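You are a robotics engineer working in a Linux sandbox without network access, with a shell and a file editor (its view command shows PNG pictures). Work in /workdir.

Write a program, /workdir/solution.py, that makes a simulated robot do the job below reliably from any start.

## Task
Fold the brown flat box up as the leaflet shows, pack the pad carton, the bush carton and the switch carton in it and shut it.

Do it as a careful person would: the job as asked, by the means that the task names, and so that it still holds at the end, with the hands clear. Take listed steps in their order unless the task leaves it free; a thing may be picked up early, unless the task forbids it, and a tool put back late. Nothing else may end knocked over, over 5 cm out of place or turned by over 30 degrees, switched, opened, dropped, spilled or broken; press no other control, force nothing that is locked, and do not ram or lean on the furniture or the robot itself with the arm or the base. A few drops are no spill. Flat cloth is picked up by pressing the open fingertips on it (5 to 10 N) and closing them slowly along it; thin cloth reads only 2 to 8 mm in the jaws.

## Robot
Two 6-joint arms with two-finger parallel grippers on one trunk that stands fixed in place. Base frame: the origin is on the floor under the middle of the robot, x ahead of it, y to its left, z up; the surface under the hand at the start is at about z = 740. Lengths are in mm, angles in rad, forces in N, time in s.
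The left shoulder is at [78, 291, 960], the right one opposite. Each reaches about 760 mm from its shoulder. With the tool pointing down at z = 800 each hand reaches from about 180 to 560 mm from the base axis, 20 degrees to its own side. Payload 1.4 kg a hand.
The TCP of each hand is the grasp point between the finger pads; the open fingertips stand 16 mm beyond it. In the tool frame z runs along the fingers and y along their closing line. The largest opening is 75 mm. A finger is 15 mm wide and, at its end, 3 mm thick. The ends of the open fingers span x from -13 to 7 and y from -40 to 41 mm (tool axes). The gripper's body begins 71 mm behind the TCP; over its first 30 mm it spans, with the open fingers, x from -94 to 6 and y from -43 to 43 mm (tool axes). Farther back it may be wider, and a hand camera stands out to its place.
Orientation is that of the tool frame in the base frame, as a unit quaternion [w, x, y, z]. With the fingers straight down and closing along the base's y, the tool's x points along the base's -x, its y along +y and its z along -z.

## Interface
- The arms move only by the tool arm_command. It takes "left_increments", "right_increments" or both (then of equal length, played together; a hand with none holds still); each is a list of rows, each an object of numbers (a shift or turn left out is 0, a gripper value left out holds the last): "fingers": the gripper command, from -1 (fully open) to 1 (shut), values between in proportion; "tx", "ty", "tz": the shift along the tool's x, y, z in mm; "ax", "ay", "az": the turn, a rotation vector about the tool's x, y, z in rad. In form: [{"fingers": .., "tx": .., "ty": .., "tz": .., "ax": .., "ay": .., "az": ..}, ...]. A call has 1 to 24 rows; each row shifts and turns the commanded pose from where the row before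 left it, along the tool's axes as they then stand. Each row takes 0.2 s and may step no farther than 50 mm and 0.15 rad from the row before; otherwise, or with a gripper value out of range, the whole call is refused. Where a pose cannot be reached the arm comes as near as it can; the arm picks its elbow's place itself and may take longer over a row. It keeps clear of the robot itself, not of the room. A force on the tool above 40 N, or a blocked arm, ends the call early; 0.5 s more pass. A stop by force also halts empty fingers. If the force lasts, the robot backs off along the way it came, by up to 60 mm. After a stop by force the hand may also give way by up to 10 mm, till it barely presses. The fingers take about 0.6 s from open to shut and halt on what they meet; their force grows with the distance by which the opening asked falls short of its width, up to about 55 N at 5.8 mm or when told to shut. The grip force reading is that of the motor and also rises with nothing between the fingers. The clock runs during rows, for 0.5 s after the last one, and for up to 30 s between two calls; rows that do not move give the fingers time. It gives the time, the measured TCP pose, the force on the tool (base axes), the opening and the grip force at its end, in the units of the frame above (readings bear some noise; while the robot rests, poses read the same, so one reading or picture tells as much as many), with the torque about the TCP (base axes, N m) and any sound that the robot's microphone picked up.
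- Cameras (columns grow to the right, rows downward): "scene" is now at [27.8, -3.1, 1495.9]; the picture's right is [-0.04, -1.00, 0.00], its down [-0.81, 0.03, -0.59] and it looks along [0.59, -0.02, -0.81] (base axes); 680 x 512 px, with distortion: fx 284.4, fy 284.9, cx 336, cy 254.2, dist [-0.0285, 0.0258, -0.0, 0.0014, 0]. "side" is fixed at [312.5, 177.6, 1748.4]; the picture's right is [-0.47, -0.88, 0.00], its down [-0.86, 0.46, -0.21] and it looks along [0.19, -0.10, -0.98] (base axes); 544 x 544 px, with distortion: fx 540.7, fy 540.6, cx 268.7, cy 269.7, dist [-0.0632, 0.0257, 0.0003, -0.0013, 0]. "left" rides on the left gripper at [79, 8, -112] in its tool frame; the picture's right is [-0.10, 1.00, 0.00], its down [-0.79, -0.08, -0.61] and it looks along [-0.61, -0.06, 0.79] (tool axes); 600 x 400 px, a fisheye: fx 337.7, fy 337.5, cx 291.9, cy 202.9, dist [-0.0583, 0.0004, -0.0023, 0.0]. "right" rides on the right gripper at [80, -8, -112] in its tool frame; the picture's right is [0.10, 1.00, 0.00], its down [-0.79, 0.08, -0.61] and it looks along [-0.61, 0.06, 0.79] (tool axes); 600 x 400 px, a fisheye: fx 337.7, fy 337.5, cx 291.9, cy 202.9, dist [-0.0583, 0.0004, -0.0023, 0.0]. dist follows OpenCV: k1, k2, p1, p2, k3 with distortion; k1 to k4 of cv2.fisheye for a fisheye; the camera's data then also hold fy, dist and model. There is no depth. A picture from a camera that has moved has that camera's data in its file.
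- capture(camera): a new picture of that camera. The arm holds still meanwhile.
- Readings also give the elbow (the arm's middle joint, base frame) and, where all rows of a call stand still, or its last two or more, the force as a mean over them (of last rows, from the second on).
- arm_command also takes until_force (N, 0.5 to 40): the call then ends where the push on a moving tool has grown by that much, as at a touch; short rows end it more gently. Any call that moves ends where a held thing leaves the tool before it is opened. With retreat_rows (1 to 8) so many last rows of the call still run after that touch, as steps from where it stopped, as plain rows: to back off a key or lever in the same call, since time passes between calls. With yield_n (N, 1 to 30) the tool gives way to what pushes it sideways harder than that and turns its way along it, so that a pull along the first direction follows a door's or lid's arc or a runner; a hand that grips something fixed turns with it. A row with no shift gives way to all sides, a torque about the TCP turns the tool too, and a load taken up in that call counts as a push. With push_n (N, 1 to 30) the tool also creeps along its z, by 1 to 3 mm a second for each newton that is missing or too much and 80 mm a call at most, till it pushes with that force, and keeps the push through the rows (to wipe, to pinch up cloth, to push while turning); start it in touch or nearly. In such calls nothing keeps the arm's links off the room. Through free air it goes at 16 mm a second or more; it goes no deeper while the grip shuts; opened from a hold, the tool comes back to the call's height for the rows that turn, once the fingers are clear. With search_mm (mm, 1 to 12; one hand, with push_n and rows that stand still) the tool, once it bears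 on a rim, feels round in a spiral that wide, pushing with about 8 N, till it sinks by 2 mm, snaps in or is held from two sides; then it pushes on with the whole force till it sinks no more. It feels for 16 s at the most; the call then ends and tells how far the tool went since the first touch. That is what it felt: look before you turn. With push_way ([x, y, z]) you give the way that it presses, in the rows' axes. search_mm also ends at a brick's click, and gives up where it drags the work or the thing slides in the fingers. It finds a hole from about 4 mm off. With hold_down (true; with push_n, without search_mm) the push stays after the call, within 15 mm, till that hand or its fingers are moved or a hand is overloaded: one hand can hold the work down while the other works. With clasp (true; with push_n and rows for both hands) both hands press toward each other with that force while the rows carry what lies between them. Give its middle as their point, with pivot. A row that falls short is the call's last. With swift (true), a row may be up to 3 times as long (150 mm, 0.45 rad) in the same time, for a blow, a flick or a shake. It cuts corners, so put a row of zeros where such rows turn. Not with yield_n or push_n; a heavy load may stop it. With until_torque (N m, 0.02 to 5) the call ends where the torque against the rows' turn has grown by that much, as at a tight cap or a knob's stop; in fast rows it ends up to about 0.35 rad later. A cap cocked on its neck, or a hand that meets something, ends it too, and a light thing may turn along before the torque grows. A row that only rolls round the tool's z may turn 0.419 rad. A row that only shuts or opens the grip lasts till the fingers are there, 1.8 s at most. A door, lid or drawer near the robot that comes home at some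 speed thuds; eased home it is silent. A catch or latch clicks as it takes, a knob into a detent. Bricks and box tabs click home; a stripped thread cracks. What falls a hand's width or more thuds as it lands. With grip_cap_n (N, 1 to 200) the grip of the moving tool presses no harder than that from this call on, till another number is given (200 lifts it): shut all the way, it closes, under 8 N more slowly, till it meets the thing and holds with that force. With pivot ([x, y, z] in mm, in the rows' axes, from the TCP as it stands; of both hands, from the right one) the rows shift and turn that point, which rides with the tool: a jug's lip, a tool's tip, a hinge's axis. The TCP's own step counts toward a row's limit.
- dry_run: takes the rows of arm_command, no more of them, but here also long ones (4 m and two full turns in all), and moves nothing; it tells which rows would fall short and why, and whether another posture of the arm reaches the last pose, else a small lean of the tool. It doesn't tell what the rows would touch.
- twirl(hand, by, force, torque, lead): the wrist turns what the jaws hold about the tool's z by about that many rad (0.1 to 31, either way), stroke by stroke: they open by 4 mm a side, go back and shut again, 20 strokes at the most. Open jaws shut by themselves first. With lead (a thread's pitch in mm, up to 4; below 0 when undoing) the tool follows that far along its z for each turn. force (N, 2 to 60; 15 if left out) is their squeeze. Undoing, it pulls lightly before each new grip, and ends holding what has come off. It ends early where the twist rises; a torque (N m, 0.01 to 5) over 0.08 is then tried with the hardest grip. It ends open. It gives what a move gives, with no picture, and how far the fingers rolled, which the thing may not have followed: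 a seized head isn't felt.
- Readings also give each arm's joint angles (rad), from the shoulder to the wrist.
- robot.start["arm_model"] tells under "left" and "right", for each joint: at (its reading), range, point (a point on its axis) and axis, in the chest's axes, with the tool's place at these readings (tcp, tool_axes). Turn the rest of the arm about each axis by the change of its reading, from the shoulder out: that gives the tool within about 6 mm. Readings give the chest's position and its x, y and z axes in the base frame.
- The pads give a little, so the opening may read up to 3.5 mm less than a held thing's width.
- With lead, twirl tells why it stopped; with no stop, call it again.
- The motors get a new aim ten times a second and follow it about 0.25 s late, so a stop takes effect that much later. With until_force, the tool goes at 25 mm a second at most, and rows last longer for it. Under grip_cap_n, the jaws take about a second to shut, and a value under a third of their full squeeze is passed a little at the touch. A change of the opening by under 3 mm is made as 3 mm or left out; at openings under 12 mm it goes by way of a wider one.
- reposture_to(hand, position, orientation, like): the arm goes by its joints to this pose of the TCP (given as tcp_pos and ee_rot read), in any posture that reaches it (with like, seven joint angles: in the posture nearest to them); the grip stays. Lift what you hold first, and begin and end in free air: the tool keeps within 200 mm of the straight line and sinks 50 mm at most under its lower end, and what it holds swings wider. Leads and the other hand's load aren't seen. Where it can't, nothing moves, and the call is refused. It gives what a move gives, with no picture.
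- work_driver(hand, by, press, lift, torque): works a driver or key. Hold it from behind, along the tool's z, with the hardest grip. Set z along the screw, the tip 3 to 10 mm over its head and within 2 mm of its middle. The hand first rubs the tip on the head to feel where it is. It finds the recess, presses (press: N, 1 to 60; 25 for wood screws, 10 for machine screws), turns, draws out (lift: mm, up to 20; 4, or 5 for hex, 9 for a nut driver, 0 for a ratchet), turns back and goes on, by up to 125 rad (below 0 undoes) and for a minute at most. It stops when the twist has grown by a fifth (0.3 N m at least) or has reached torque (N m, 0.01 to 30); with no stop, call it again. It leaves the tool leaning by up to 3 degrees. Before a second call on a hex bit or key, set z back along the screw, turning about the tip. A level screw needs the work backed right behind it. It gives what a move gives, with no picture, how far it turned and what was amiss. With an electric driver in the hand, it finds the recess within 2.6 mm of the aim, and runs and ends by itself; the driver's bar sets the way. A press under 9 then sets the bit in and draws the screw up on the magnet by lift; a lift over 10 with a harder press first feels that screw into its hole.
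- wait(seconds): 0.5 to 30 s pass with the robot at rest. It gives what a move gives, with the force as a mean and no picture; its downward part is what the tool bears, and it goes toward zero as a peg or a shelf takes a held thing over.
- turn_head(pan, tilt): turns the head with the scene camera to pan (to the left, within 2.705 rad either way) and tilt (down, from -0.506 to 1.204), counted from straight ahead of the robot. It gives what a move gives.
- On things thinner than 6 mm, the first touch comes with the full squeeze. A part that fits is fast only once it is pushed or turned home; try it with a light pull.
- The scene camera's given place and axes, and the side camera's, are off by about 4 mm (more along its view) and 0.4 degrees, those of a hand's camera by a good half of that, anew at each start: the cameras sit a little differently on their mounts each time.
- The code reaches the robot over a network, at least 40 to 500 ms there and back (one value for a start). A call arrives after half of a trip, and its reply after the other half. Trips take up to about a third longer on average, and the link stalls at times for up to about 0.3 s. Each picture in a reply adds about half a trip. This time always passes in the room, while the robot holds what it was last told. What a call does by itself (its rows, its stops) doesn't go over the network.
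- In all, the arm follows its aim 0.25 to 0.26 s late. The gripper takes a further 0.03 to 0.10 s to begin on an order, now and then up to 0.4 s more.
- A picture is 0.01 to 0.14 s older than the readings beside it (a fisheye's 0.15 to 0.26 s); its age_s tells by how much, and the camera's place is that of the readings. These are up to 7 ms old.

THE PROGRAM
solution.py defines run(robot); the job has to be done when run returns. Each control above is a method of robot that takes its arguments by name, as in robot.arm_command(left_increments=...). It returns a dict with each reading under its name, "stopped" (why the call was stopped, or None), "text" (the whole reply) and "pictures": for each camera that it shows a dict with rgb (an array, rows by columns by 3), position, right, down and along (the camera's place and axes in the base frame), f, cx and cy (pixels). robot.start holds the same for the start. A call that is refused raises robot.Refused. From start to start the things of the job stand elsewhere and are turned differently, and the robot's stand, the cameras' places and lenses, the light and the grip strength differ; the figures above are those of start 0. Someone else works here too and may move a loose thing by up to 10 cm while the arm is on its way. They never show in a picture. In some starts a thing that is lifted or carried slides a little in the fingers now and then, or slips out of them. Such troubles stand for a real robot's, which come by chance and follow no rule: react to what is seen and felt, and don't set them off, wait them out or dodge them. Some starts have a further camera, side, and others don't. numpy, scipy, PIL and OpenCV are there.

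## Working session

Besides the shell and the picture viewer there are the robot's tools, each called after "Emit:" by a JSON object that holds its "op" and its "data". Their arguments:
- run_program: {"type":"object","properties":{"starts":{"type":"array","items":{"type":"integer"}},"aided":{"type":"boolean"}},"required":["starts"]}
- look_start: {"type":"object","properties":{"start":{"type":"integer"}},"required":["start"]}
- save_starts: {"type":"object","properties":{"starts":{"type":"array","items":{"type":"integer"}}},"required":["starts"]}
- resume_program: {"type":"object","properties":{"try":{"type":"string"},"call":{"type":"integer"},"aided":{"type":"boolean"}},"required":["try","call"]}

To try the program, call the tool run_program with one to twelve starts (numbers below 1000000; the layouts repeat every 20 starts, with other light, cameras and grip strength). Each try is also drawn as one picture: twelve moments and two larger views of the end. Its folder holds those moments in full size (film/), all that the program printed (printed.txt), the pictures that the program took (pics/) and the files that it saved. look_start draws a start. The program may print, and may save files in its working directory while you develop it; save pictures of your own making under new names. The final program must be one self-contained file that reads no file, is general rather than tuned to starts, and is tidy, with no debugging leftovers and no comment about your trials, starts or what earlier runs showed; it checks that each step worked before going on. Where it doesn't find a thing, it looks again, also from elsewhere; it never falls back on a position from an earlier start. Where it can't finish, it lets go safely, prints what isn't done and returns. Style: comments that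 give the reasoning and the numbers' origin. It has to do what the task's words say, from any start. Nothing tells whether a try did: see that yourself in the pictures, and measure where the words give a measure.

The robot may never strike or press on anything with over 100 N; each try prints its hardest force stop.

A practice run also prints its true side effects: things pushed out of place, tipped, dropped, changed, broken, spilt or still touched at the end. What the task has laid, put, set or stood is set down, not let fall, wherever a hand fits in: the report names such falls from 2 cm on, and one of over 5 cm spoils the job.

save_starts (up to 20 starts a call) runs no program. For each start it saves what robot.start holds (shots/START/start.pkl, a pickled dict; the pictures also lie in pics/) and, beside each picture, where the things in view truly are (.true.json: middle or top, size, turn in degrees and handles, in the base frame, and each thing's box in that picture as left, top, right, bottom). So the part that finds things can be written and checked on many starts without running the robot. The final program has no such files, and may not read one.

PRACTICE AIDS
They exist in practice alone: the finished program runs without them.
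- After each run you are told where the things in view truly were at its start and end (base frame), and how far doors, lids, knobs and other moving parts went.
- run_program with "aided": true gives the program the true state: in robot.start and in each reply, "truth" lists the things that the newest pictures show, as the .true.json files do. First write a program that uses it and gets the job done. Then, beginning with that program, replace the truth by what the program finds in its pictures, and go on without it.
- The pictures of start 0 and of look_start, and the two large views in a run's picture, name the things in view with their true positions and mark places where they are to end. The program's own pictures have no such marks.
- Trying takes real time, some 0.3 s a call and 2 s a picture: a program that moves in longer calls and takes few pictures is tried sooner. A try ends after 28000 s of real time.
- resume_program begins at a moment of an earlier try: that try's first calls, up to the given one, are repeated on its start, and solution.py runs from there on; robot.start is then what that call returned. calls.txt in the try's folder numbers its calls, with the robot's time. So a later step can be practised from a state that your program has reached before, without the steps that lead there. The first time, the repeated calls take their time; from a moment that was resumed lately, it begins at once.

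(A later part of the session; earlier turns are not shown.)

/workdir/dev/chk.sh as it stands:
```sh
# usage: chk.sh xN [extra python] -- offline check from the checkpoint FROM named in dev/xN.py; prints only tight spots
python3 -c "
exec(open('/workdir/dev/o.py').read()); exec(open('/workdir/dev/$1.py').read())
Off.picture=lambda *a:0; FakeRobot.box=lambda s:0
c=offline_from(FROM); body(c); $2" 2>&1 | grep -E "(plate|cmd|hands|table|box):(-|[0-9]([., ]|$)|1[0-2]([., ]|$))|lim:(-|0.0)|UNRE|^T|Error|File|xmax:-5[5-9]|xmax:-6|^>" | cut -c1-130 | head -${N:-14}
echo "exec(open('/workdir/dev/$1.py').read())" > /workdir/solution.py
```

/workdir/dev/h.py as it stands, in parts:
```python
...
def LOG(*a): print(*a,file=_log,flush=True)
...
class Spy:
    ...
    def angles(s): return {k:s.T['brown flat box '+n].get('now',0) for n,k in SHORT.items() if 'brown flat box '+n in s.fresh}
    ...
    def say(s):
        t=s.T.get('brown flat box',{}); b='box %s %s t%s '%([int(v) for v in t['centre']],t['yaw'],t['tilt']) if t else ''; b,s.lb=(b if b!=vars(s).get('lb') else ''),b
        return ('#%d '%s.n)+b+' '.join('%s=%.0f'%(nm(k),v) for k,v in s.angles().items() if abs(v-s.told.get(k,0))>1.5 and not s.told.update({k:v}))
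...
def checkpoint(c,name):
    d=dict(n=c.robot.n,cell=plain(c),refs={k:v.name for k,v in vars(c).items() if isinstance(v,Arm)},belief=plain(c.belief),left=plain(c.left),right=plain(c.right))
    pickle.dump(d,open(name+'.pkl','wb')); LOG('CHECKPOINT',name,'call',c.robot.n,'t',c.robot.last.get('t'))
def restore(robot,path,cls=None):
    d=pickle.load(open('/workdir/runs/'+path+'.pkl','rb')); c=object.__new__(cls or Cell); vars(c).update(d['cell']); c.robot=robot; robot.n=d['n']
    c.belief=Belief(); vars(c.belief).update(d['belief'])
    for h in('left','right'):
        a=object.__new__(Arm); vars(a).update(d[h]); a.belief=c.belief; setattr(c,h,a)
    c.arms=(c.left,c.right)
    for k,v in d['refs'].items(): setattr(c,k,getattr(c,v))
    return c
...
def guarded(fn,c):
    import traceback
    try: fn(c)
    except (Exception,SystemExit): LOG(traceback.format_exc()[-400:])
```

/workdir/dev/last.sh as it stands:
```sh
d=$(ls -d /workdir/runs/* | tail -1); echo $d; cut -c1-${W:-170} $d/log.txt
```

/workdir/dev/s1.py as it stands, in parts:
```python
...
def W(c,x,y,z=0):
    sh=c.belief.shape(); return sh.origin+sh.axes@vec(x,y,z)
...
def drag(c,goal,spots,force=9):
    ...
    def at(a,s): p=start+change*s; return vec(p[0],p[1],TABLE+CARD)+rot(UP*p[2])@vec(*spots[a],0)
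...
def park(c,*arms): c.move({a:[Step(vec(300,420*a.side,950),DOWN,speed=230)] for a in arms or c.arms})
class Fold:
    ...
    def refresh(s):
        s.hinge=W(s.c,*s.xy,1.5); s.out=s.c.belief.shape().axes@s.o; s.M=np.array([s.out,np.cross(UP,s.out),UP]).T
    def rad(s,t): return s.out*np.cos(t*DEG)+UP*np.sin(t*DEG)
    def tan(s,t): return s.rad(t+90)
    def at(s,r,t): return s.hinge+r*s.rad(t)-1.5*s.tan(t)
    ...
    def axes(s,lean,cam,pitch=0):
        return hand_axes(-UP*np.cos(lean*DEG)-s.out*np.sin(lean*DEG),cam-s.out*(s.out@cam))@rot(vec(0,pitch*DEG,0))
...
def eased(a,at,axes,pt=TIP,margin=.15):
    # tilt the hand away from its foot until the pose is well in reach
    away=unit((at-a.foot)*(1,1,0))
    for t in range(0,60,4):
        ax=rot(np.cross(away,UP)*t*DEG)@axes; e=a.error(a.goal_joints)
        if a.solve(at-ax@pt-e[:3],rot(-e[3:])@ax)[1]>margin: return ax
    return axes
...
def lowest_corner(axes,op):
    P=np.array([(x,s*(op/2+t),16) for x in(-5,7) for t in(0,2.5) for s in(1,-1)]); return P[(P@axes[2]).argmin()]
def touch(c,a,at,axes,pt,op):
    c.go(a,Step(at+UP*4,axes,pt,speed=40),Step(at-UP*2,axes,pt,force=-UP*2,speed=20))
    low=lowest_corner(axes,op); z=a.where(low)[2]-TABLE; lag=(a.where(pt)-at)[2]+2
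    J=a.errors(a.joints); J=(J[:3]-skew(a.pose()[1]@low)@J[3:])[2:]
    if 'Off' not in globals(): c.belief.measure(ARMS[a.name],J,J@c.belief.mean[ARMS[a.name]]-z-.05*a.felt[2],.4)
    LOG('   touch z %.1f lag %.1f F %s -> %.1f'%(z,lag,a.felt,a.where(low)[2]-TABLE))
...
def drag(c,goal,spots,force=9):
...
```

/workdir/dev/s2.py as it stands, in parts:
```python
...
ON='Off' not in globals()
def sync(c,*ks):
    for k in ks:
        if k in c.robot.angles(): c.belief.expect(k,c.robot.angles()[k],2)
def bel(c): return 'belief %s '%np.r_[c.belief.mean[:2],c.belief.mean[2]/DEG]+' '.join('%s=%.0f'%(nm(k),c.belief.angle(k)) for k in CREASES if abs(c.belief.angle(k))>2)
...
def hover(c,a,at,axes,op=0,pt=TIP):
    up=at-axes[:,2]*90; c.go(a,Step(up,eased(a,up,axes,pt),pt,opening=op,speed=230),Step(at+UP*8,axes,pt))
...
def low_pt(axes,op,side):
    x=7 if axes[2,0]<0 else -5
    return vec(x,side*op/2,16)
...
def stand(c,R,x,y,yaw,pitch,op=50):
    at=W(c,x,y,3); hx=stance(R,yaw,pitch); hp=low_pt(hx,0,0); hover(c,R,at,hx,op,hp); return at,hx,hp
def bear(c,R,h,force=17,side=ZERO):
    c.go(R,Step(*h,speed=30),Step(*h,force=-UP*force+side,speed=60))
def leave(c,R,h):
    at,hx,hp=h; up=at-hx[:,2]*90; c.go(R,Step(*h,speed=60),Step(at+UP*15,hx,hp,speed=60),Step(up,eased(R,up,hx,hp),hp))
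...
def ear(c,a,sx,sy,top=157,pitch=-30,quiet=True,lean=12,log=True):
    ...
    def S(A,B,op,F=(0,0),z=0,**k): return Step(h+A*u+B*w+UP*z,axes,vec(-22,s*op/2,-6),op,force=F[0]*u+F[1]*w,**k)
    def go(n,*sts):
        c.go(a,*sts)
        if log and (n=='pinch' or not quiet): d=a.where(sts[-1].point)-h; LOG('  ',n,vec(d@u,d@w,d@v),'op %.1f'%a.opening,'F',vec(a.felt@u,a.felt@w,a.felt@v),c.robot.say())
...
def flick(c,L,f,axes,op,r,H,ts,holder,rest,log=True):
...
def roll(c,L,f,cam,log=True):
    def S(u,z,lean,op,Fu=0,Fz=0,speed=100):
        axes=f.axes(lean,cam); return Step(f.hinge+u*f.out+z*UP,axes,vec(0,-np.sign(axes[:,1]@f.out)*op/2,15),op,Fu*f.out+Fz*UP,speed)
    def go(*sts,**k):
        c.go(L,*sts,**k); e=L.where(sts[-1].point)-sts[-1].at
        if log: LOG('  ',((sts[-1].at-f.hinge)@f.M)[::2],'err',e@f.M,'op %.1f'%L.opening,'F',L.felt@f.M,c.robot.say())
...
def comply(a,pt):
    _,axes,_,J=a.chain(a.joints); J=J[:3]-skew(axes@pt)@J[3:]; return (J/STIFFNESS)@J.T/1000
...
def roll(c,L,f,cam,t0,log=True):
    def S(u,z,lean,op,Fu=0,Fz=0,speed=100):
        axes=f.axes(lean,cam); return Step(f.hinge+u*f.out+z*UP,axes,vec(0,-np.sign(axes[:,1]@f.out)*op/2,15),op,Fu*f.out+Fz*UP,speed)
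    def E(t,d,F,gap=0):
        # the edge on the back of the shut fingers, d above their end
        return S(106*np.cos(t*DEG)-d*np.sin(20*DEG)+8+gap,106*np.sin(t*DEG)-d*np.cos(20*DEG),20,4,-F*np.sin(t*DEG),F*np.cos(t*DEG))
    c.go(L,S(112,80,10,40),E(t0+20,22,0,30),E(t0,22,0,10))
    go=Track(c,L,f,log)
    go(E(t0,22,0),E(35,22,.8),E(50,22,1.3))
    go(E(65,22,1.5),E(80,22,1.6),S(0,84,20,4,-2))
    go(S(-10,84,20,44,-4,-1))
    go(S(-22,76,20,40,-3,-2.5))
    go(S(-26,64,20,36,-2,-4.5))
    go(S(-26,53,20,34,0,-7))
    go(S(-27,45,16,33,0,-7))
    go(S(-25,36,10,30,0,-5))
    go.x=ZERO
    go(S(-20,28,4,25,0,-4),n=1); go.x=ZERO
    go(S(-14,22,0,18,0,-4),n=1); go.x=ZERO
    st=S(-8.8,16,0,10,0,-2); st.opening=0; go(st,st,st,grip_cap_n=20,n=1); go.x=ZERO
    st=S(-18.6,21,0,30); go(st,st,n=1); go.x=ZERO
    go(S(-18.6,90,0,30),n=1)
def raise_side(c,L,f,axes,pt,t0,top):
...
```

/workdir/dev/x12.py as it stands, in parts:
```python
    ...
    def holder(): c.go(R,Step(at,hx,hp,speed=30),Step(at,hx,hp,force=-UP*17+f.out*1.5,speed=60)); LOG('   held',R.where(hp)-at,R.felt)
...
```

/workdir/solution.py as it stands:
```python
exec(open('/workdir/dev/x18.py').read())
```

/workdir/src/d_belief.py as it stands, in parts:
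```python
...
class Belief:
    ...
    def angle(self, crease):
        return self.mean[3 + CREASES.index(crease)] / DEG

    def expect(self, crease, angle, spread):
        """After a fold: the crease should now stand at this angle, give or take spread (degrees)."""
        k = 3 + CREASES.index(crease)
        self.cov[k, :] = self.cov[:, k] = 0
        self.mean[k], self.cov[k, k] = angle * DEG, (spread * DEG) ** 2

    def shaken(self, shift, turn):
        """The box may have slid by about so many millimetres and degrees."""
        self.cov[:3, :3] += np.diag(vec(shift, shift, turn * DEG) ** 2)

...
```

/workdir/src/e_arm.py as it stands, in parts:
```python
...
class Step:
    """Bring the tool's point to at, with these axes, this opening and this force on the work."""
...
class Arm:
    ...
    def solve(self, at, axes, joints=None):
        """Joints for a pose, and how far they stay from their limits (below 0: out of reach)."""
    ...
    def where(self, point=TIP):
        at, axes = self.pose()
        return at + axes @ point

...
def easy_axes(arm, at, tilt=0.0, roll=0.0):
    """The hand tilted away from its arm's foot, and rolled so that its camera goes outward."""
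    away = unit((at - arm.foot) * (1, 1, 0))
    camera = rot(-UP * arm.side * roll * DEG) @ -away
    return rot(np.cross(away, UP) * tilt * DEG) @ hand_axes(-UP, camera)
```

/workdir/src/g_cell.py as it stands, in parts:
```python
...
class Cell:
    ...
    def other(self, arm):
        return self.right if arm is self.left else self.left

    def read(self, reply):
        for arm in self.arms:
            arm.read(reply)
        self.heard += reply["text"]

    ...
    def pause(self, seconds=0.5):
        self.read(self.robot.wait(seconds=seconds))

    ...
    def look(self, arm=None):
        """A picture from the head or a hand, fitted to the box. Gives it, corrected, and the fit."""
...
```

```bash
cd /workdir && cat >> dev/s2.py <<'E'
def polar(f,p):
    u,_,z=(p-f.hinge)@f.M; r=np.hypot(u,z); return r,(np.arctan2(z,u)+np.arcsin(1.5/r))/DEG%360
def overfold(c,L,f,axes,pt,top,r=33,hold=0,log=True,start=85):
    x=ZERO; t=start
    for k in range(14):
        T=100+10*max(0,t-136); F=f.tan(t)*(T/r+x[1])+f.rad(t)*x[0]+f.M[:,1]*x[2]
        c.go(L,Step(f.at(r,t),axes,pt,force=F,speed=100))
        B=np.array([f.rad(t),f.tan(t),f.M[:,1]]); err=B@(f.at(r,t)-L.where(pt)); rr,tt=polar(f,L.where(pt))
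        if log: LOG('   t %.0f is %.0f r %.0f'%(t,tt,rr),'x',x,'err',err,c.robot.say())
        x=x+.7*np.linalg.solve(B@comply(L,pt)@B.T+np.eye(3),err)*(.7,1 if t<136 else 2,.5)
        if tt>top-1.5: break
        t=min(top+1,tt+(20 if tt<120 else 8))
    if hold: c.pause(hold); LOG('   held',c.robot.say())
    rest=.635*(top-17)
    c.go(L,*[Step(f.at(r+1,t),axes,pt,force=100/r*f.tan(t)*max(0,t-rest-5)/(top-rest),speed=100) for t in np.linspace(top-15,rest-15,5)])
E
cat > dev/x13.py <<'E'
exec(open('/workdir/dev/s2.py').read())
def body(c):
    L,R=c.arms; sx=1; key=('side',sx)
    h=stand(c,R,-38*sx,47,95,16)
    f=Fold(c,101.5*sx,-28,(sx,0),.24); axes=f.axes(6,vec(0,1,0),-30); pt=low_pt(axes,50,np.sign(axes[:,1]@f.out))
    t0=c.belief.angle(key); e=f.at(51,t0)+f.out*7; c.go(L,Step(e+UP*30,axes,pt,50),Step(e-UP*15,axes,pt,speed=60)); bear(c,R,h,17,f.out*1.5)
    for top,hold in((145,0),(145,10),(145,30),(156,0)) if ON else ((156,0),):
        overfold(c,L,f,axes,pt,top,hold=hold,log=hold==0); LOG('>',c.robot.say()); c.pause(5); LOG(c.robot.angles()[key])
    c.go(L,Step(f.at(35,70)+f.out*5+UP*50,axes,pt)); leave(c,R,h)
FROM='043_start13/sides'
def run(robot):
    c=restore(Spy(robot),FROM); guarded(body,c)
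E
sh dev/chk.sh x13
```

```text
Traceback (most recent call last):
  File "<string>", line 4, in <module>
  File "<string>", line 8, in body
KeyError: ('side', 1)
   0 hover lim:0.13,r box:10.8,tail+,e-+
   1 body box:11.7,mid-,s+
   2 bear lim:0.13,r lead:-100,r box:7.7,tail+,e-+
   3 overfold hands:48.0,mid+,cam box:8.4,mid-,s+
   4 overfold hands:38.4,mid+,cam cmd:56 box:7.9,mid-,s+
   5 overfold hands:30.1,mid+,cam cmd:54 box:12.6,mid-,s+
   10 overfold hands:24.4,mid+,cam cmd:49 box:8.5,mid-,s+
> 
```

Emit:
{"op": "resume_program", "data": {"try": "043_start13", "call": 132, "aided": true}}

```text
start 13: the program ran to its end; ended at 301 s after 44 calls; force stops 0; side effects: none; picture: runs/056_start13/film.png
truly, at the start (base frame, mm): brown flat box middle [374.0, 34.0, 741.0], turned 172.0 degrees; pad carton middle [377.0, 341.0, 748.0], turned -11.0 degrees; brown flat box inside top [374.0, 32.0, 743.0], turned 172.0 degrees; bush carton middle [601.0, -307.0, 750.0], turned 54.0 degrees; switch carton middle [410.0, -372.0, 751.0], turned -56.0 degrees; brown flat box lid flap middle [335.0, -240.0, 741.0], turned to 0.0 degrees (shut 90.0, open 0.0); brown flat box lid middle [348.0, -153.0, 741.0], turned to -0.0 degrees (shut 90.0, open 0.0); brown flat box right side middle [248.0, 52.0, 741.0], turned to 0.0 degrees (shut 90.0, open 0.0); brown flat box right lid wing middle [232.0, -140.0, 741.0], turned to 0.0 degrees (shut 90.0, open 0.0); brown flat box right front ear middle [262.0, 148.0, 741.0], turned to -0.0 degrees (shut 90.0, open 0.0); brown flat box left lid wing middle [462.0, -173.0, 741.0], turned to 0.0 degrees (shut 90.0, open 0.0); brown flat box right back ear middle [235.0, -44.0, 741.0], turned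 to 0.0 degrees (shut 90.0, open 0.0); brown flat box back wall middle [360.0, -62.0, 741.0], turned to -0.0 degrees (shut 90.0, open 0.0); brown flat box front wall middle [388.0, 130.0, 741.0], turned to -0.0 degrees (shut 90.0, open 0.0); brown flat box wall top middle [392.0, 159.0, 741.0], turned to -0.0 degrees (shut 90.0, open 0.0); brown flat box inner wall middle [396.0, 187.0, 741.0], turned to -0.0 degrees (shut 90.0, open 0.0)
truly, at the end (base frame, mm): brown flat box middle [390.0, 32.0, 741.0], turned 180.0 degrees; pad carton middle [377.0, 341.0, 748.0], turned -11.0 degrees; brown flat box inside top [389.0, 30.0, 743.0], turned 180.0 degrees; bush carton middle [601.0, -307.0, 750.0], turned 54.0 degrees; switch carton middle [410.0, -372.0, 751.0], turned -56.0 degrees; brown flat box right side middle [288.0, 33.0, 767.0], turned to 89.3 degrees (shut 90.0, open 0.0); brown flat box right front ear middle [273.0, 126.0, 767.0], turned to -32.1 degrees (shut 90.0, open 0.0); brown flat box left back ear middle [499.0, -65.0, 766.0], turned to -10.3 degrees (shut 90.0, open 0.0); brown flat box back wall middle [389.0, -65.0, 742.0], turned to 0.1 degrees (shut 90.0, open 0.0); brown flat box left side middle [494.0, 31.0, 767.0], turned to 82.3 degrees (shut 90.0, open 0.0); brown flat box right back ear middle [272.0, -60.0, 767.0], turned to -32.1 degrees (shut 90.0, open 0.0); brown flat box front wall middle [390.0, 129.0, 742.0], turned to 0.0 degrees (shut 90.0, open 0.0); brown flat box lid middle [388.0, -157.0, 742.0], turned to -0.1 degrees (shut 90.0, open 0.0); brown flat box wall top middle [390.0, 158.0, 742.0], turned to -0.1 degrees (shut 90.0, open 0.0); brown flat box left lid wing middle [505.0, -161.0, 742.0], turned to 0.2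 degrees (shut 90.0, open 0.0); brown flat box inner wall middle [390.0, 186.0, 742.0], turned to 0.1 degrees (shut 90.0, open 0.0)
truly, parts that move: brown flat box lid flap turns from 90 (shut) to 0 (open) degrees: 0 at the start, 0 to 0 on the way, -0 at the end; brown flat box lid turns from 90 (shut) to 0 (open) degrees: -0 at the start, -0.2 to -0 on the way, -0.1 at the end; brown flat box right side turns from 90 (shut) to 0 (open) degrees: 0 at the start, 0 to 156.5 on the way, 89.3 at the end; brown flat box right lid wing turns from 90 (shut) to 0 (open) degrees: 0 at the start, 0 to 0.2 on the way, 0.2 at the end; brown flat box right front ear turns from 90 (shut) to 0 (open) degrees: -0 at the start, -61.3 to -0 on the way, -32.1 at the end; brown flat box left lid wing turns from 90 (shut) to 0 (open) degrees: 0 at the start, 0 to 0.2 on the way, 0.2 at the end; brown flat box right back ear turns from 90 (shut) to 0 (open) degrees: 0 at the start, -61.2 to 0 on the way, -32.1 at the end; brown flat box back wall turns from 90 (shut) to 0 (open) degrees: -0 at the start, -0 to 0.2 on the way, 0.1 at the end
```

```bash
cd /workdir && sh dev/last.sh
```

```text
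/workdir/runs/056_start13
   t 85 is 101 r 34 x [0. 0. 0.] err [-0.  -9.6 -0.3] #136 box [389, 31, 741] 180.0 t0 s+=102 s-=82 e-+=-10 e--=-10
   t 121 is 124 r 35 x [ 0.3 -0.8  0. ] err [-1.8 -1.8 -0.7] #137 s+=122
   t 132 is 135 r 35 x [ 0.3 -1.   0. ] err [-2.5 -1.6 -1.1] #138 s+=132
   t 143 is 140 r 35 x [ 0.2 -1.2 -0. ] err [-2.3  1.7 -0.6] #139 s+=137 e++=-4 e+-=-4
   t 146 is 142 r 36 x [-0.1  0.1  0.1] err [-2.3  2.7 -0.9] #140 s+=139 e++=-8 e+-=-8
   t 146 is 143 r 36 x [-0.3  1.9  0.2] err [-2.5  1.6 -0.9] #141 s+=140 e++=-12 e+-=-12
   t 146 is 144 r 36 x [-0.6  3.1  0.3] err [-2.6  1.3 -0.8] #142 e++=-15 e+-=-15
> #143 s+=81 e++=-1 e+-=-1
81.3
   held #152 s+=142 e++=-16 e+-=-16
> #153 s+=84 e++=-3 e+-=-5
84.5
   held #161 box [390, 32, 741] 180.0 t0 s+=142 e++=-18 e+-=-18
> #162 s+=85 e++=-6 e+-=-6
84.9
   t 85 is 103 r 35 x [0. 0. 0.] err [ -0.7 -10.6  -1.5] #164 s+=102
   t 123 is 125 r 36 x [ 0.3 -0.9 -0. ] err [-2.8 -1.7 -1.8] #165 s+=123
   t 133 is 134 r 37 x [ 0.2 -1.  -0.1] err [-3.5 -0.3 -2.3] #166 s+=131
   t 142 is 142 r 37 x [-0.  -0.8 -0.1] err [-3.6 -0.1 -2.2] #167 s+=139 e++=-9 e+-=-9
   t 150 is 146 r 37 x [-0.2 -0.6 -0.2] err [-3.9  2.9 -2.7] #168 s+=142 e++=-16 e+-=-16
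   t 154 is 148 r 37 x [-0.5  1.1 -0.1] err [-3.9  3.3 -3. ] #169 s+=145 e++=-23 e+-=-23
   t 156 is 150 r 38 x [-0.7  3.1 -0.1] err [-4.3  4.1 -3.3] #170 s+=147 e++=-28 e+-=-28
   t 157 is 152 r 38 x [-1.   5.4 -0. ] err [-4.3  3.  -3.4] #171 s+=150 e++=-38 e+-=-38
   t 157 is 158 r 38 x [-1.2  7.  -0. ] err [-4.7 -0.5 -3.5] #172 s+=156 e++=-61 e+-=-61
> #173 s+=90 e++=-32 e+-=-32
89.3
```

```bash
cd /workdir && python3 - <<'E'
s=open('dev/s2.py').read()
s=s.replace("""    go(S(-22,76,20,40,-3,-2.5))
    go(S(-26,64,20,36,-2,-4.5))
    go(S(-26,53,20,34,0,-7))
    go(S(-27,45,16,33,0,-7))
    go(S(-25,36,10,30,0,-5))
    go.x=ZERO
    go(S(-20,28,4,25,0,-4),n=1); go.x=ZERO
    go(S(-14,22,0,18,0,-4),n=1); go.x=ZERO
    st=S(-8.8,16,0,10,0,-2); st.opening=0; go(st,st,st,grip_cap_n=20,n=1); go.x=ZERO
""","""    go(S(-22,77,20,44,-3,-2.5))
    go(S(-27,65,20,42,-1,-4.5)); go.x=ZERO
    go(S(-27,53,20,38,0,-7))
    go(S(-29,44,16,36,0,-7))
    go(S(-28,34,10,33,0,-5))
    go.x=ZERO
    go(S(-22,26,4,25,0,-4),n=1); go.x=ZERO
    go(S(-15,21,0,17,0,-3),n=1); go.x=ZERO
    st=S(-8.8,18,0,10,0,-1); st.opening=0; go(st,st,st,grip_cap_n=200,n=1); go.x=ZERO
""")
open('dev/s2.py','w').write(s)
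E
cat > dev/x13.py <<'E'
exec(open('/workdir/dev/s2.py').read())
def body(c):
    L,R=c.arms
    for sx in(1,-1):
        key=('side',sx); h=stand(c,R,-38*sx,47,110 if sx<0 else 95,16)
        f=Fold(c,101.5*sx,-28,(sx,0),.24); axes=f.axes(6,vec(0,1,0),-30); pt=low_pt(axes,50,np.sign(axes[:,1]@f.out))
        t0=c.belief.angle(key); e=f.at(51,t0)+f.out*7; c.go(L,Step(e+UP*30,axes,pt,50),Step(e-UP*15,axes,pt,speed=60)); bear(c,R,h,17,f.out*1.5)
        overfold(c,L,f,axes,pt,155,hold=8,log=sx<0)
        c.go(L,Step(f.at(35,70)+f.out*5+UP*50,axes,pt)); leave(c,R,h); LOG(c.robot.say())
        if ON: park(c); c.look(); sync(c,*CREASES)
    drag(c,vec(376,30,np.pi),{L:(0,-155),R:(0,275)}); c.look(L); c.look(R)
    if ON: checkpoint(c,'sides')
    for a,sy in((L,-1),(R,1)):
        o=c.other(a); h=stand(c,o,0,-128*sy,180+80*sy,12,70); bear(c,o,h,15)
        for sx in(1,-1):
            ear(c,a,sx,sy,log=False); c.belief.expect(('ear',sx,sy),85,3); c.look(a); sync(c,('ear',sx,sy)); LOG(c.robot.say())
        leave(c,o,h); park(c,a)
    if ON: park(c); c.look(); checkpoint(c,'ears')
    cam=vec(-1,0,0); at=W(c,0,30,3); hx=easy_axes(R,at,22,-62); h=at,hx,TIP; hover(c,R,at,hx)
    f=Fold(c,0,-71.5,(0,-1),.3)
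    flick(c,L,f,f.axes(6,cam),40,105.5,4,(8,22,34,45,55),lambda:bear(c,R,h,16),20,log=False); f.refresh()
    if ON: checkpoint(c,'ff')
    roll(c,L,f,cam,18); leave(c,R,h)
    for k in('front','top','inner'): c.belief.expect(k,90,2)
    if ON: park(c); c.look(); checkpoint(c,'front'); LOG(c.robot.say())
FROM='043_start13/sides'
def run(robot):
    c=restore(Spy(robot),FROM); guarded(body,c)
E
N=6 sh dev/chk.sh x13
```

```text
   0 hover lim:0.13,r box:10.8,tail+,e-+
   1 body box:11.7,mid-,s+
   2 bear lim:0.13,r lead:-100,r box:7.7,tail+,e-+
   3 overfold hands:48.0,mid+,cam box:8.4,mid-,s+
   4 overfold hands:38.4,mid+,cam cmd:56 box:7.9,mid-,s+
   5 overfold hands:30.1,mid+,cam cmd:54 box:12.6,mid-,s+
```

Emit:
{"op": "resume_program", "data": {"try": "043_start13", "call": 132, "aided": true}}

```text
start 13: the program ran to its end; ended at 252 s after 35 calls; force stops 0; side effects: kit box is still touched; kit box left side is still touched; picture: runs/057_start13/film.png
truly, at the start (base frame, mm): brown flat box middle [374.0, 34.0, 741.0], turned 172.0 degrees; pad carton middle [377.0, 341.0, 748.0], turned -11.0 degrees; brown flat box inside top [374.0, 32.0, 743.0], turned 172.0 degrees; bush carton middle [601.0, -307.0, 750.0], turned 54.0 degrees; switch carton middle [410.0, -372.0, 751.0], turned -56.0 degrees; brown flat box lid flap middle [335.0, -240.0, 741.0], turned to 0.0 degrees (shut 90.0, open 0.0); brown flat box lid middle [348.0, -153.0, 741.0], turned to -0.0 degrees (shut 90.0, open 0.0); brown flat box right side middle [248.0, 52.0, 741.0], turned to 0.0 degrees (shut 90.0, open 0.0); brown flat box right lid wing middle [232.0, -140.0, 741.0], turned to 0.0 degrees (shut 90.0, open 0.0); brown flat box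 right front ear middle [262.0, 148.0, 741.0], turned to -0.0 degrees (shut 90.0, open 0.0); brown flat box left lid wing middle [462.0, -173.0, 741.0], turned to 0.0 degrees (shut 90.0, open 0.0); brown flat box right back ear middle [235.0, -44.0, 741.0], turned to 0.0 degrees (shut 90.0, open 0.0); brown flat box back wall middle [360.0, -62.0, 741.0], turned to -0.0 degrees (shut 90.0, open 0.0); brown flat box front wall middle [388.0, 130.0, 741.0], turned to -0.0 degrees (shut 90.0, open 0.0); brown flat box wall top middle [392.0, 159.0, 741.0], turned to -0.0 degrees (shut 90.0, open 0.0); brown flat box inner wall middle [396.0, 187.0, 741.0], turned to -0.0 degrees (shut 90.0, open 0.0)
truly, at the end (base frame, mm): brown flat box middle [384.0, 31.0, 741.0], turned -180.0 degrees; pad carton middle [377.0, 341.0, 748.0], turned -11.0 degrees; brown flat box inside top [384.0, 29.0, 743.0], turned -180.0 degrees; bush carton middle [601.0, -307.0, 750.0], turned 54.0 degrees; switch carton middle [410.0, -372.0, 751.0], turned -56.0 degrees; brown flat box left side middle [475.0, 32.0, 765.0], turned to 113.4 degrees (shut 90.0, open 0.0); brown flat box back wall middle [384.0, -66.0, 741.0], turned to 0.0 degrees (shut 90.0, open 0.0); brown flat box left front ear middle [479.0, 129.0, 767.0], turned to -10.3 degrees (shut 90.0, open 0.0); brown flat box right side middle [284.0, 30.0, 767.0], turned to 95.0 degrees (shut 90.0, open 0.0); brown flat box right back ear middle [266.0, -59.0, 769.0], turned to -42.4 degrees (shut 90.0, open 0.0); brown flat box front wall middle [383.0, 128.0, 742.0], turned to 0.0 degrees (shut 90.0, open 0.0); brown flat box wall top middle [382.0, 157.0, 742.0], turned to -0.1 degrees (shut 90.0, open 0.0); brown flat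 box left back ear middle [480.0, -64.0, 767.0], turned to -10.3 degrees (shut 90.0, open 0.0); brown flat box lid middle [385.0, -158.0, 741.0], turned to -0.0 degrees (shut 90.0, open 0.0); brown flat box inner wall middle [382.0, 186.0, 742.0], turned to 0.1 degrees (shut 90.0, open 0.0); brown flat box right front ear middle [264.0, 120.0, 769.0], turned to -42.4 degrees (shut 90.0, open 0.0)
truly, parts that move: brown flat box lid flap turns from 90 (shut) to 0 (open) degrees: 0 at the start, 0 to 0 on the way, -0 at the end; brown flat box lid turns from 90 (shut) to 0 (open) degrees: -0 at the start, -0.1 to -0 on the way, -0 at the end; brown flat box right side turns from 90 (shut) to 0 (open) degrees: 0 at the start, 0 to 160.1 on the way, 95 at the end; brown flat box right lid wing turns from 90 (shut) to 0 (open) degrees: 0 at the start, 0 to 0.2 on the way, 0.2 at the end; brown flat box right front ear turns from 90 (shut) to 0 (open) degrees: -0 at the start, -75.7 to -0 on the way, -42.4 at the end; brown flat box left lid wing turns from 90 (shut) to 0 (open) degrees: 0 at the start, 0 to 0.2 on the way, 0.2 at the end; brown flat box right back ear turns from 90 (shut) to 0 (open) degrees: 0 at the start, -75.7 to 0 on the way, -42.4 at the end; brown flat box back wall turns from 90 (shut) to 0 (open) degrees: -0 at the start, -0 to 0.2 on the way, 0 at the end
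```

```bash
cd /workdir && sh dev/last.sh
```

```text
/workdir/runs/057_start13
   held #145 box [389, 31, 741] 180.0 t0 s+=160 s-=82 e++=-76 e+-=-76 e-+=-10 e--=-10
#148 box [389, 32, 741] 180.0 t0 s+=95 e++=-42 e+-=-42
   t 85 is 109 r 30 x [0. 0. 0.] err [  4.9 -12.6  -0.8] #154 s-=110
   t 129 is 130 r 31 x [ 0.1 -0.9  0. ] err [ 2.5 -0.6 -0.5] #155 s-=130
   t 138 is 141 r 31 x [ 0.5 -1.   0. ] err [ 1.9 -1.3 -0.9] #156 s-=138
   t 149 is 141 r 31 x [ 0.8 -1.4  0.1] err [ 2.4  4.  -0.1] #157 s-=141 e-+=-16 e--=-16
   t 149 is 143 r 31 x [ 0.8 -0.8  0. ] err [2.5 3.6 0. ] #158 e-+=-18 e--=-18
   t 151 is 143 r 31 x [ 0.9 -0.3 -0. ] err [2.7 3.9 0.3] #159 s-=143 e-+=-20 e--=-20
   t 151 is 144 r 31 x [ 1.   0.3 -0.1] err [2.6 3.8 0.4] #160 e-+=-22 e--=-22
   t 152 is 144 r 31 x [ 1.1  0.8 -0.1] err [2.9 4.6 0.6] #161 
   t 152 is 144 r 31 x [ 1.1  1.6 -0.1] err [3.  4.  0.7] #162 s-=145 e-+=-25 e--=-25
   t 152 is 145 r 30 x [ 1.2  2.1 -0.1] err [3.1 4.  0.8] #163 
   t 153 is 146 r 31 x [ 1.3  2.6 -0.1] err [2.7 3.8 0.8] #164 e-+=-27 e--=-27
   t 154 is 149 r 31 x [ 1.4  3.1 -0.1] err [2.2 2.6 0.4] #165 s-=147
   t 156 is 148 r 31 x [ 1.5  3.4 -0.1] err [2.6 4.1 0.6] #166 e-+=-28 e--=-28
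   ! 167 stopped in row 1 (left hand): the arm was blocked (hand on something outside); the commanded pose is now the measured one
ng>", line 155, in overfold
  File "/workdir/src/g_cell.py", line 56, in go
    self.move({arm: steps}, **options)
    ~~~~~~~~~^^^^^^^^^^^^^^^^^^^^^^^^^
  File "/workdir/src/g_cell.py", line 49, in move
    raise Trouble(reply["stopped"] or "out of reach")
<run_path>.Trouble: stopped in row 1 (left hand): the arm was blocked (hand on something outside); the commanded pose is now the measured one
```

```bash
cd /workdir && python3 - <<'E'
s=open('dev/s2.py').read()
s=s.replace("""    go(S(-22,77,20,44,-3,-2.5))
    go(S(-27,65,20,42,-1,-4.5)); go.x=ZERO
    go(S(-27,53,20,38,0,-7))
    go(S(-29,44,16,36,0,-7))
    go(S(-28,34,10,33,0,-5))
""","""    go(S(-20,75,20,44,-3,-2.5))
    go(S(-24,63,20,40,-1,-5)); go.x=ZERO
    go(S(-23,52,20,34,0,-8),tol=3,n=3); go.x=ZERO
    go(S(-20,61,20,32,0,-3),tol=3); go.x=ZERO
    go(S(-22,52,20,33,0,-7),tol=3)
    go(S(-27,44,16,34,0,-7))
    go(S(-27,34,10,32,0,-5))
""")
open('dev/s2.py','w').write(s)
E
sh dev/chk.sh x16 | head -3
```

```text
   16 leave hands:43.5,body,body cmd:45 box:8.0,mid-,e-+
```

Emit:
{"op": "resume_program", "data": {"try": "050_start13", "call": 188, "aided": true}}

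```text
start 13: the program ran to its end; ended at 323 s after 27 calls; force stops 0; side effects: none; picture: runs/058_start13/film.png
truly, at the start (base frame, mm): brown flat box middle [374.0, 34.0, 741.0], turned 172.0 degrees; pad carton middle [377.0, 341.0, 748.0], turned -11.0 degrees; brown flat box inside top [374.0, 32.0, 743.0], turned 172.0 degrees; bush carton middle [601.0, -307.0, 750.0], turned 54.0 degrees; switch carton middle [410.0, -372.0, 751.0], turned -56.0 degrees; brown flat box lid flap middle [335.0, -240.0, 741.0], turned to 0.0 degrees (shut 90.0, open 0.0); brown flat box lid middle [348.0, -153.0, 741.0], turned to -0.0 degrees (shut 90.0, open 0.0); brown flat box right side middle [248.0, 52.0, 741.0], turned to 0.0 degrees (shut 90.0, open 0.0); brown flat box right lid wing middle [232.0, -140.0, 741.0], turned to 0.0 degrees (shut 90.0, open 0.0); brown flat box right front ear middle [262.0, 148.0, 741.0], turned to -0.0 degrees (shut 90.0, open 0.0); brown flat box left lid wing middle [462.0, -173.0, 741.0], turned to 0.0 degrees (shut 90.0, open 0.0); brown flat box right back ear middle [235.0, -44.0, 741.0], turned to 0.0 degrees (shut 90.0, open 0.0); brown flat box back wall middle [360.0, -62.0, 741.0], turned to -0.0 degrees (shut 90.0, open 0.0); brown flat box front wall middle [388.0, 130.0, 741.0], turned to -0.0 degrees (shut 90.0, open 0.0); brown flat box wall top middle [392.0, 159.0, 741.0], turned to -0.0 degrees (shut 90.0, open 0.0); brown flat box inner wall middle [396.0, 187.0, 741.0], turned to -0.0 degrees (shut 90.0, open 0.0)
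truly, at the end (base frame, mm): brown flat box middle [379.0, 28.0, 742.0], turned 180.0 degrees; pad carton middle [377.0, 341.0, 748.0], turned -11.0 degrees; brown flat box inside top [379.0, 27.0, 743.0], turned 180.0 degrees; bush carton middle [601.0, -307.0, 750.0], turned 54.0 degrees; switch carton middle [410.0, -372.0, 751.0], turned -56.0 degrees; brown flat box lid flap middle [377.0, -248.0, 742.0], turned to 0.0 degrees (shut 90.0, open 0.0); brown flat box right lid wing middle [261.0, -163.0, 742.0], turned to 0.2 degrees (shut 90.0, open 0.0); brown flat box wall top middle [379.0, 131.0, 785.0], turned to 33.7 degrees (shut 90.0, open 0.0); brown flat box lid middle [378.0, -161.0, 742.0], turned to -0.0 degrees (shut 90.0, open 0.0); brown flat box inner wall middle [379.0, 110.0, 802.0], turned to 61.2 degrees (shut 90.0, open 0.0); brown flat box right front ear middle [301.0, 101.0, 772.0], turned to 81.3 degrees (shut 90.0, open 0.0); brown flat box front wall middle [379.0, 116.0, 762.0], turned to 52.3 degrees (shut 90.0, open 0.0); brown flat box left lid wing middle [494.0, -165.0, 742.0], turned to 0.2 degrees (shut 90.0, open 0.0); brown flat box left front ear middle [455.0, 100.0, 770.0], turned to 82.3 degrees (shut 90.0, open 0.0); brown flat box right back ear middle [299.0, -45.0, 772.0], turned to 79.5 degrees (shut 90.0, open 0.0); brown flat box back wall middle [378.0, -69.0, 742.0], turned to 0.0 degrees (shut 90.0, open 0.0)
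truly, parts that move: brown flat box lid flap turns from 90 (shut) to 0 (open) degrees: 0 at the start, 0 to 0 on the way, 0 at the end; brown flat box lid turns from 90 (shut) to 0 (open) degrees: -0 at the start, -0.1 to -0 on the way, -0 at the end; brown flat box right side turns from 90 (shut) to 0 (open) degrees: 0 at the start, 0 to 88.1 on the way, 78.9 at the end; brown flat box right lid wing turns from 90 (shut) to 0 (open) degrees: 0 at the start, 0 to 0.2 on the way, 0.2 at the end; brown flat box right front ear turns from 90 (shut) to 0 (open) degrees: -0 at the start, -0 to 109.4 on the way, 81.3 at the end; brown flat box left lid wing turns from 90 (shut) to 0 (open) degrees: 0 at the start, 0 to 0.2 on the way, 0.2 at the end; brown flat box right back ear turns from 90 (shut) to 0 (open) degrees: 0 at the start, 0 to 79.5 on the way, 79.5 at the end; brown flat box back wall turns from 90 (shut) to 0 (open) degrees: -0 at the start, -0 to 0.1 on the way, 0 at the end
```

```bash
cd /workdir && sh dev/last.sh | tail -n +5
```

```text
   [-10.  84.] lag [ 6.6 -1.5 -2.8] x [ 0.9 -0.1] op 43.7 F [1. 4.] #193 
   [-20.  75.] lag [ 2.1 -0.7 -7. ] x [ 1.7 -0.3] op 44.0 F [3. 6.] #194 top=21 inner=13 e--=116
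   [-20.  75.] lag [ 3.9  0.  -4.2] x [ 1.5 -1.5] op 44.0 F [2. 6.] #195 top=26
   [-24.  63.] lag [-0.4  1.5 -2.6] x [ 1.8 -2.1] op 40.3 F [-0. 10.] #196 top=48 e--=111
   [-23.  52.] lag [ 2.2  2.  -8.7] x [0. 0.] op 34.4 F [ 1. 13.] #197 top=57 s+=80 e+-=108 e--=106
   [-23.  52.] lag [ 2.4  2.  -8.5] x [-0.3 -1.6] op 34.4 F [ 2. 14.] #198 
   [-23.  52.] lag [ 2.7  1.9 -8.1] x [-0.5 -3.2] op 34.7 F [ 1. 17.] #199 top=60
   [-20.  61.] lag [ 2.1  3.3 -1.1] x [0. 0.] op 31.6 F [0. 2.] #200 front=92 inner=8 s-=83 e+-=104 e--=102
   [-20.  61.] lag [ 2.4  2.1 -1.8] x [ 0.2 -0. ] op 31.9 F [-1.  4.] #201 
   [-22.  52.] lag [ 2.9  1.8 -8.7] x [0. 0.] op 31.9 F [ 2. 12.] #202 inner=14 s+=82
   [-22.  52.] lag [ 3.3  1.9 -8.1] x [-0.2 -1.6] op 31.9 F [ 0. 12.] #203 
   [-27.  44.] lag [ -1.3   1.9 -11.3] x [-0.3 -3. ] op 35.0 F [ 3. 16.] #204 inner=30 s+=84 e--=100
   [-27.  44.] lag [ -1.2   2.1 -10.6] x [-1.2 -5.5] op 35.0 F [ 4. 20.] #205 inner=33
   [-27.  34.] lag [ -1.2   2.3 -19.3] x [-2.1 -7.8] op 31.9 F [ 6. 24.] #206 inner=35 s-=85
   [-27.  34.] lag [ -1.2   2.  -18.9] x [ -3.3 -11.9] op 31.9 F [ 8. 29.] #207 inner=38 s+=86
   [-22.  26.] lag [  2.1   2.4 -24.2] x [0. 0.] op 25.5 F [ 3. 15.] #208 inner=42
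   [-15.  21.] lag [  1.5   2.4 -25.9] x [0. 0.] op 19.3 F [ 2. 14.] #209 top=64 inner=56 e+-=94 e--=94
   [-9. 18.] lag [ -1.4   2.7 -28. ] x [0. 0.] op 7.8 F [ 1. 18.] #210 top=62 inner=117 s+=88 s-=88 e+-=90 e--=90
   [-19.  21.] lag [  0.7   3.9 -17.2] x [0. 0.] op 30.0 F [1. 4.] #211 front=86 top=48 inner=90
   [-19.  90.] lag [-1.7  1.5  3.2] x [0. 0.] op 30.0 F [-0. -1.] #212 front=52 top=34 inner=61 s+=79 s-=83 e+-=81 e--=82
CHECKPOINT front call 215 t None
#215 box [379, 28, 742] 180.0 t0 
```

```bash
cd /workdir
cat >> dev/s2.py <<'E'
def servo(c,L,f,axes,pt,t,at,force,x,gain=(.7,.7,.5),log=True):
    B=np.array([f.rad(t),f.tan(t),f.M[:,1]])
    c.go(L,Step(at,axes,pt,force=force+x@B,speed=120)); err=B@(at-L.where(pt)); rr,tt=polar(f,L.where(pt))
    if log: LOG('   t %.0f is %.0f r %.0f'%(t,(tt+90)%360-90,rr),'x',x,'err',err,'F',(B@L.felt).round(),c.robot.say())
    return x+gain*err/np.diag(B@comply(L,pt)@B.T),err,(tt+90)%360-90
def flick(c,L,f,axes,op,r,H,ts,holder,rest,log=True):
    pt=low_pt(axes,op,np.sign(axes[:,1]@f.out))
    if abs(axes[2,0])<.05: pt[0]=1
    dz=((pt-lowest_corner(axes,op))@axes[2])*UP; e=f.at(r,0)+f.out*6; up=e+UP*70
    c.go(L,Step(up,eased(L,up,axes,pt),pt,op,speed=230),Step(e+UP*12,axes,pt)); c.belief.shaken(3,1); c.look(L); f.refresh(); e=f.at(r,0)+dz
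    touch(c,L,e+f.out*5,axes,pt,op); holder()
    c.go(L,Step(e,axes,pt,force=-f.out*min(H+1,5)-UP*3,speed=20),Step(e-UP*2,axes,pt,force=-f.out*min(H,4)-UP*5,speed=20),Step(e,axes,pt,force=-f.out*H-UP*2,speed=20)); f.say(L,pt,'H')
    top=ts[-1]; x=vec(0,1,0)
    for t in ts:
        for k in range(3):
            x,err,tt=servo(c,L,f,axes,pt,t,f.at(r,t),-f.rad(t)*H+f.tan(t)*f.T(min(t,17 if r<60 else 26))/r,x,(0,.8,.4),log)
            if err[1]<(3 if t==top else 7): break
    c.go(L,*[Step(f.at(r,t),axes,pt,force=-f.rad(t)*h+f.tan(t)*f.T(top)/r*(t-rest)/(top-rest),speed=200) for t,h in (((top+rest)/2,H*.7),(rest,H*.3))],Step(f.at(r+8,rest),axes,pt,speed=60)); f.say(L,pt,'down')
    return pt
def overfold(c,L,f,axes,pt,top,hold=12,log=True):
    x=ZERO; t=80
    for k in range(12):
        r=np.interp(t,(100,135),(31,39)); T=95+11*max(0,t-136)
        x,err,tt=servo(c,L,f,axes,pt,t,f.at(r,t),f.tan(t)*T/r,x,(.5,.7 if t<136 else 1.5,.3),log); x[1]=min(x[1],3.5)
        if tt>top-1: break
        t=min(top+1,tt+(20 if tt<120 else 8))
    c.pause(hold); LOG('   held',c.robot.say())
    rest=.635*(top-17)
    c.go(L,*[Step(f.at(36,t),axes,pt,force=100/r*f.tan(t)*max(0,t-rest-5)/(top-rest),speed=100) for t in np.linspace(top-15,rest-15,5)])
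def side(c,sx,top=150):
    L,R=c.arms; key=('side',sx)
    h=stand(c,R,-40*sx,47,110 if sx<0 else 95,16)
    f=Fold(c,101.5*sx,15,(sx,0),.33); axes=f.axes(6,vec(0,1,0),-30)
    pt=flick(c,L,f,axes,50,50.9,9,(10,23,38),lambda:bear(c,R,h,17,f.out*2.5),12)
    if ON and c.robot.angles()[key]<6: raise SystemExit
    f=Fold(c,101.5*sx,-28,(sx,0),.24); c.go(L,Step(f.at(60,12),axes,pt))
    raise_side(c,L,f,axes,pt,11,top); leave(c,R,h)
    c.belief.expect(key,87,5); c.belief.shaken(6,1.5)
    for sy in(1,-1): c.belief.expect(('ear',sx,sy),-10,10)
    LOG(c.look(L)[1],c.look(R)[1],bel(c),c.robot.say())
E
sh dev/chk.sh x17
```

```text
   4 flick lead:-87,l hands:32.3,tail-,arm cmd:2 box:18.7,mid+,s- xmax:-526
   5 servo lead:-76,l hands:32.4,tail-,arm cmd:-5 box:27.8,mid+,s- xmax:-523
   6 servo lead:-84,l hands:28.7,tail-,arm cmd:-3
   7 servo lead:-87,l hands:24.2,body,arm cmd:0
   8 flick lead:-58,l hands:28.1,tail-,arm cmd:4 box:29.1,mid+,s- xmax:-530
   26 hover lim:0.13,r hands:35.3,body,cam box:12.4,mid+,e-+
   29 bear lim:0.13,r lead:-105,r box:9.2,mid+,s-
   49 leave lim:0.14,r box:9.2,mid+,s-
```

Emit:
{"op": "resume_program", "data": {"try": "035_start13", "call": 52, "aided": true}}

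```text
start 13: the program ran to its end; ended at 106 s after 6 calls; force stops 0; side effects: kit box is still touched; picture: runs/059_start13/film.png
truly, at the start (base frame, mm): brown flat box middle [374.0, 34.0, 741.0], turned 172.0 degrees; pad carton middle [377.0, 341.0, 748.0], turned -11.0 degrees; brown flat box inside top [374.0, 32.0, 743.0], turned 172.0 degrees; bush carton middle [601.0, -307.0, 750.0], turned 54.0 degrees; switch carton middle [410.0, -372.0, 751.0], turned -56.0 degrees; brown flat box lid flap middle [335.0, -240.0, 741.0], turned to 0.0 degrees (shut 90.0, open 0.0); brown flat box lid middle [348.0, -153.0, 741.0], turned to -0.0 degrees (shut 90.0, open 0.0); brown flat box right side middle [248.0, 52.0, 741.0], turned to 0.0 degrees (shut 90.0, open 0.0); brown flat box right lid wing middle [232.0, -140.0, 741.0], turned to 0.0 degrees (shut 90.0, open 0.0); brown flat box right front ear middle [262.0, 148.0, 741.0], turned to -0.0 degrees (shut 90.0, open 0.0); brown flat box left lid wing middle [462.0, -173.0, 741.0], turned to 0.0 degrees (shut 90.0, open 0.0); brown flat box right back ear middle [235.0, -44.0, 741.0], turned to 0.0 degrees (shut 90.0, open 0.0); brown flat box back wall middle [360.0, -62.0, 741.0], turned to -0.0 degrees (shut 90.0, open 0.0); brown flat box front wall middle [388.0, 130.0, 741.0], turned to -0.0 degrees (shut 90.0, open 0.0); brown flat box wall top middle [392.0, 159.0, 741.0], turned to -0.0 degrees (shut 90.0, open 0.0); brown flat box inner wall middle [396.0, 187.0, 741.0], turned to -0.0 degrees (shut 90.0, open 0.0)
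truly, at the end (base frame, mm): brown flat box middle [360.0, 28.0, 741.0], turned 178.0 degrees; pad carton middle [377.0, 341.0, 748.0], turned -11.0 degrees; brown flat box inside top [360.0, 26.0, 743.0], turned 178.0 degrees; bush carton middle [601.0, -307.0, 750.0], turned 54.0 degrees; switch carton middle [410.0, -372.0, 751.0], turned -56.0 degrees; brown flat box left side middle [487.0, 24.0, 742.0], turned to 0.0 degrees (shut 90.0, open 0.0); brown flat box back wall middle [357.0, -69.0, 741.0], turned to 0.1 degrees (shut 90.0, open 0.0); brown flat box left back ear middle [484.0, -73.0, 741.0], turned to 0.1 degrees (shut 90.0, open 0.0); brown flat box right side middle [233.0, 32.0, 741.0], turned to 0.1 degrees (shut 90.0, open 0.0); brown flat box right back ear middle [230.0, -65.0, 741.0], turned to 0.1 degrees (shut 90.0, open 0.0); brown flat box left front ear middle [490.0, 121.0, 742.0], turned to 0.0 degrees (shut 90.0, open 0.0); brown flat box front wall middle [363.0, 125.0, 742.0], turned to 0.0 degrees (shut 90.0, open 0.0); brown flat box lid middle [354.0, -161.0, 742.0], turned to -0.0 degrees (shut 90.0, open 0.0); brown flat box right lid wing middle [238.0, -161.0, 742.0], turned to 0.2 degrees (shut 90.0, open 0.0); brown flat box right front ear middle [237.0, 129.0, 742.0], turned to 0.0 degrees (shut 90.0, open 0.0); brown flat box wall top middle [364.0, 154.0, 742.0], turned to -0.1 degrees (shut 90.0, open 0.0)
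truly, parts that move: brown flat box lid flap turns from 90 (shut) to 0 (open) degrees: 0 at the start, 0 to 0 on the way, -0 at the end; brown flat box lid turns from 90 (shut) to 0 (open) degrees: -0 at the start, -0 to -0 on the way, -0 at the end; brown flat box right side turns from 90 (shut) to 0 (open) degrees: 0 at the start, 0 to 0.1 on the way, 0.1 at the end; brown flat box right lid wing turns from 90 (shut) to 0 (open) degrees: 0 at the start, 0 to 0.2 on the way, 0.2 at the end; brown flat box right front ear turns from 90 (shut) to 0 (open) degrees: -0 at the start, -0 to -0 on the way, 0 at the end; brown flat box left lid wing turns from 90 (shut) to 0 (open) degrees: 0 at the start, 0 to 0.2 on the way, 0.2 at the end; brown flat box right back ear turns from 90 (shut) to 0 (open) degrees: 0 at the start, 0 to 0.1 on the way, 0.1 at the end; brown flat box back wall turns from 90 (shut) to 0 (open) degrees: -0 at the start, -0 to 0.1 on the way, 0.1 at the end
```

```bash
cd /workdir && sh dev/last.sh
```

```text
/workdir/runs/059_start13
   touch z -0.2 lag 1.8 F [-4.3  2.9  4.9] -> -0.2
   ! 58 left hand out of reach, approached as far as the arm can: row 3 (row 3: the arm would meet the other arm; short by 10.0 mm and 0.035 rad)
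ing>", line 52, in guarded
  File "<string>", line 4, in body
  File "<string>", line 199, in side
  File "<string>", line 177, in flick
  File "/workdir/src/g_cell.py", line 56, in go
    self.move({arm: steps}, **options)
    ~~~~~~~~~^^^^^^^^^^^^^^^^^^^^^^^^^
  File "/workdir/src/g_cell.py", line 49, in move
    raise Trouble(reply["stopped"] or "out of reach")
<run_path>.Trouble: out of reach
```

```bash
cd /workdir && python3 - <<'E'
s=open('dev/s2.py').read()
s=s.replace("f=Fold(c,101.5*sx,15,(sx,0),.33)","f=Fold(c,101.5*sx,15 if sx>0 else -25,(sx,0),.33)").replace("50,50.9,9,(10,23,38)","50,50.9,9 if sx>0 else 7,(10,23,38)")
open('dev/s2.py','w').write(s)
E
sh dev/chk.sh x17
```

```text
   26 hover lim:0.13,r hands:35.3,body,cam box:12.4,mid+,e-+
   29 bear lim:0.13,r lead:-105,r box:9.2,mid+,s-
   49 leave lim:0.14,r box:9.2,mid+,s-
```

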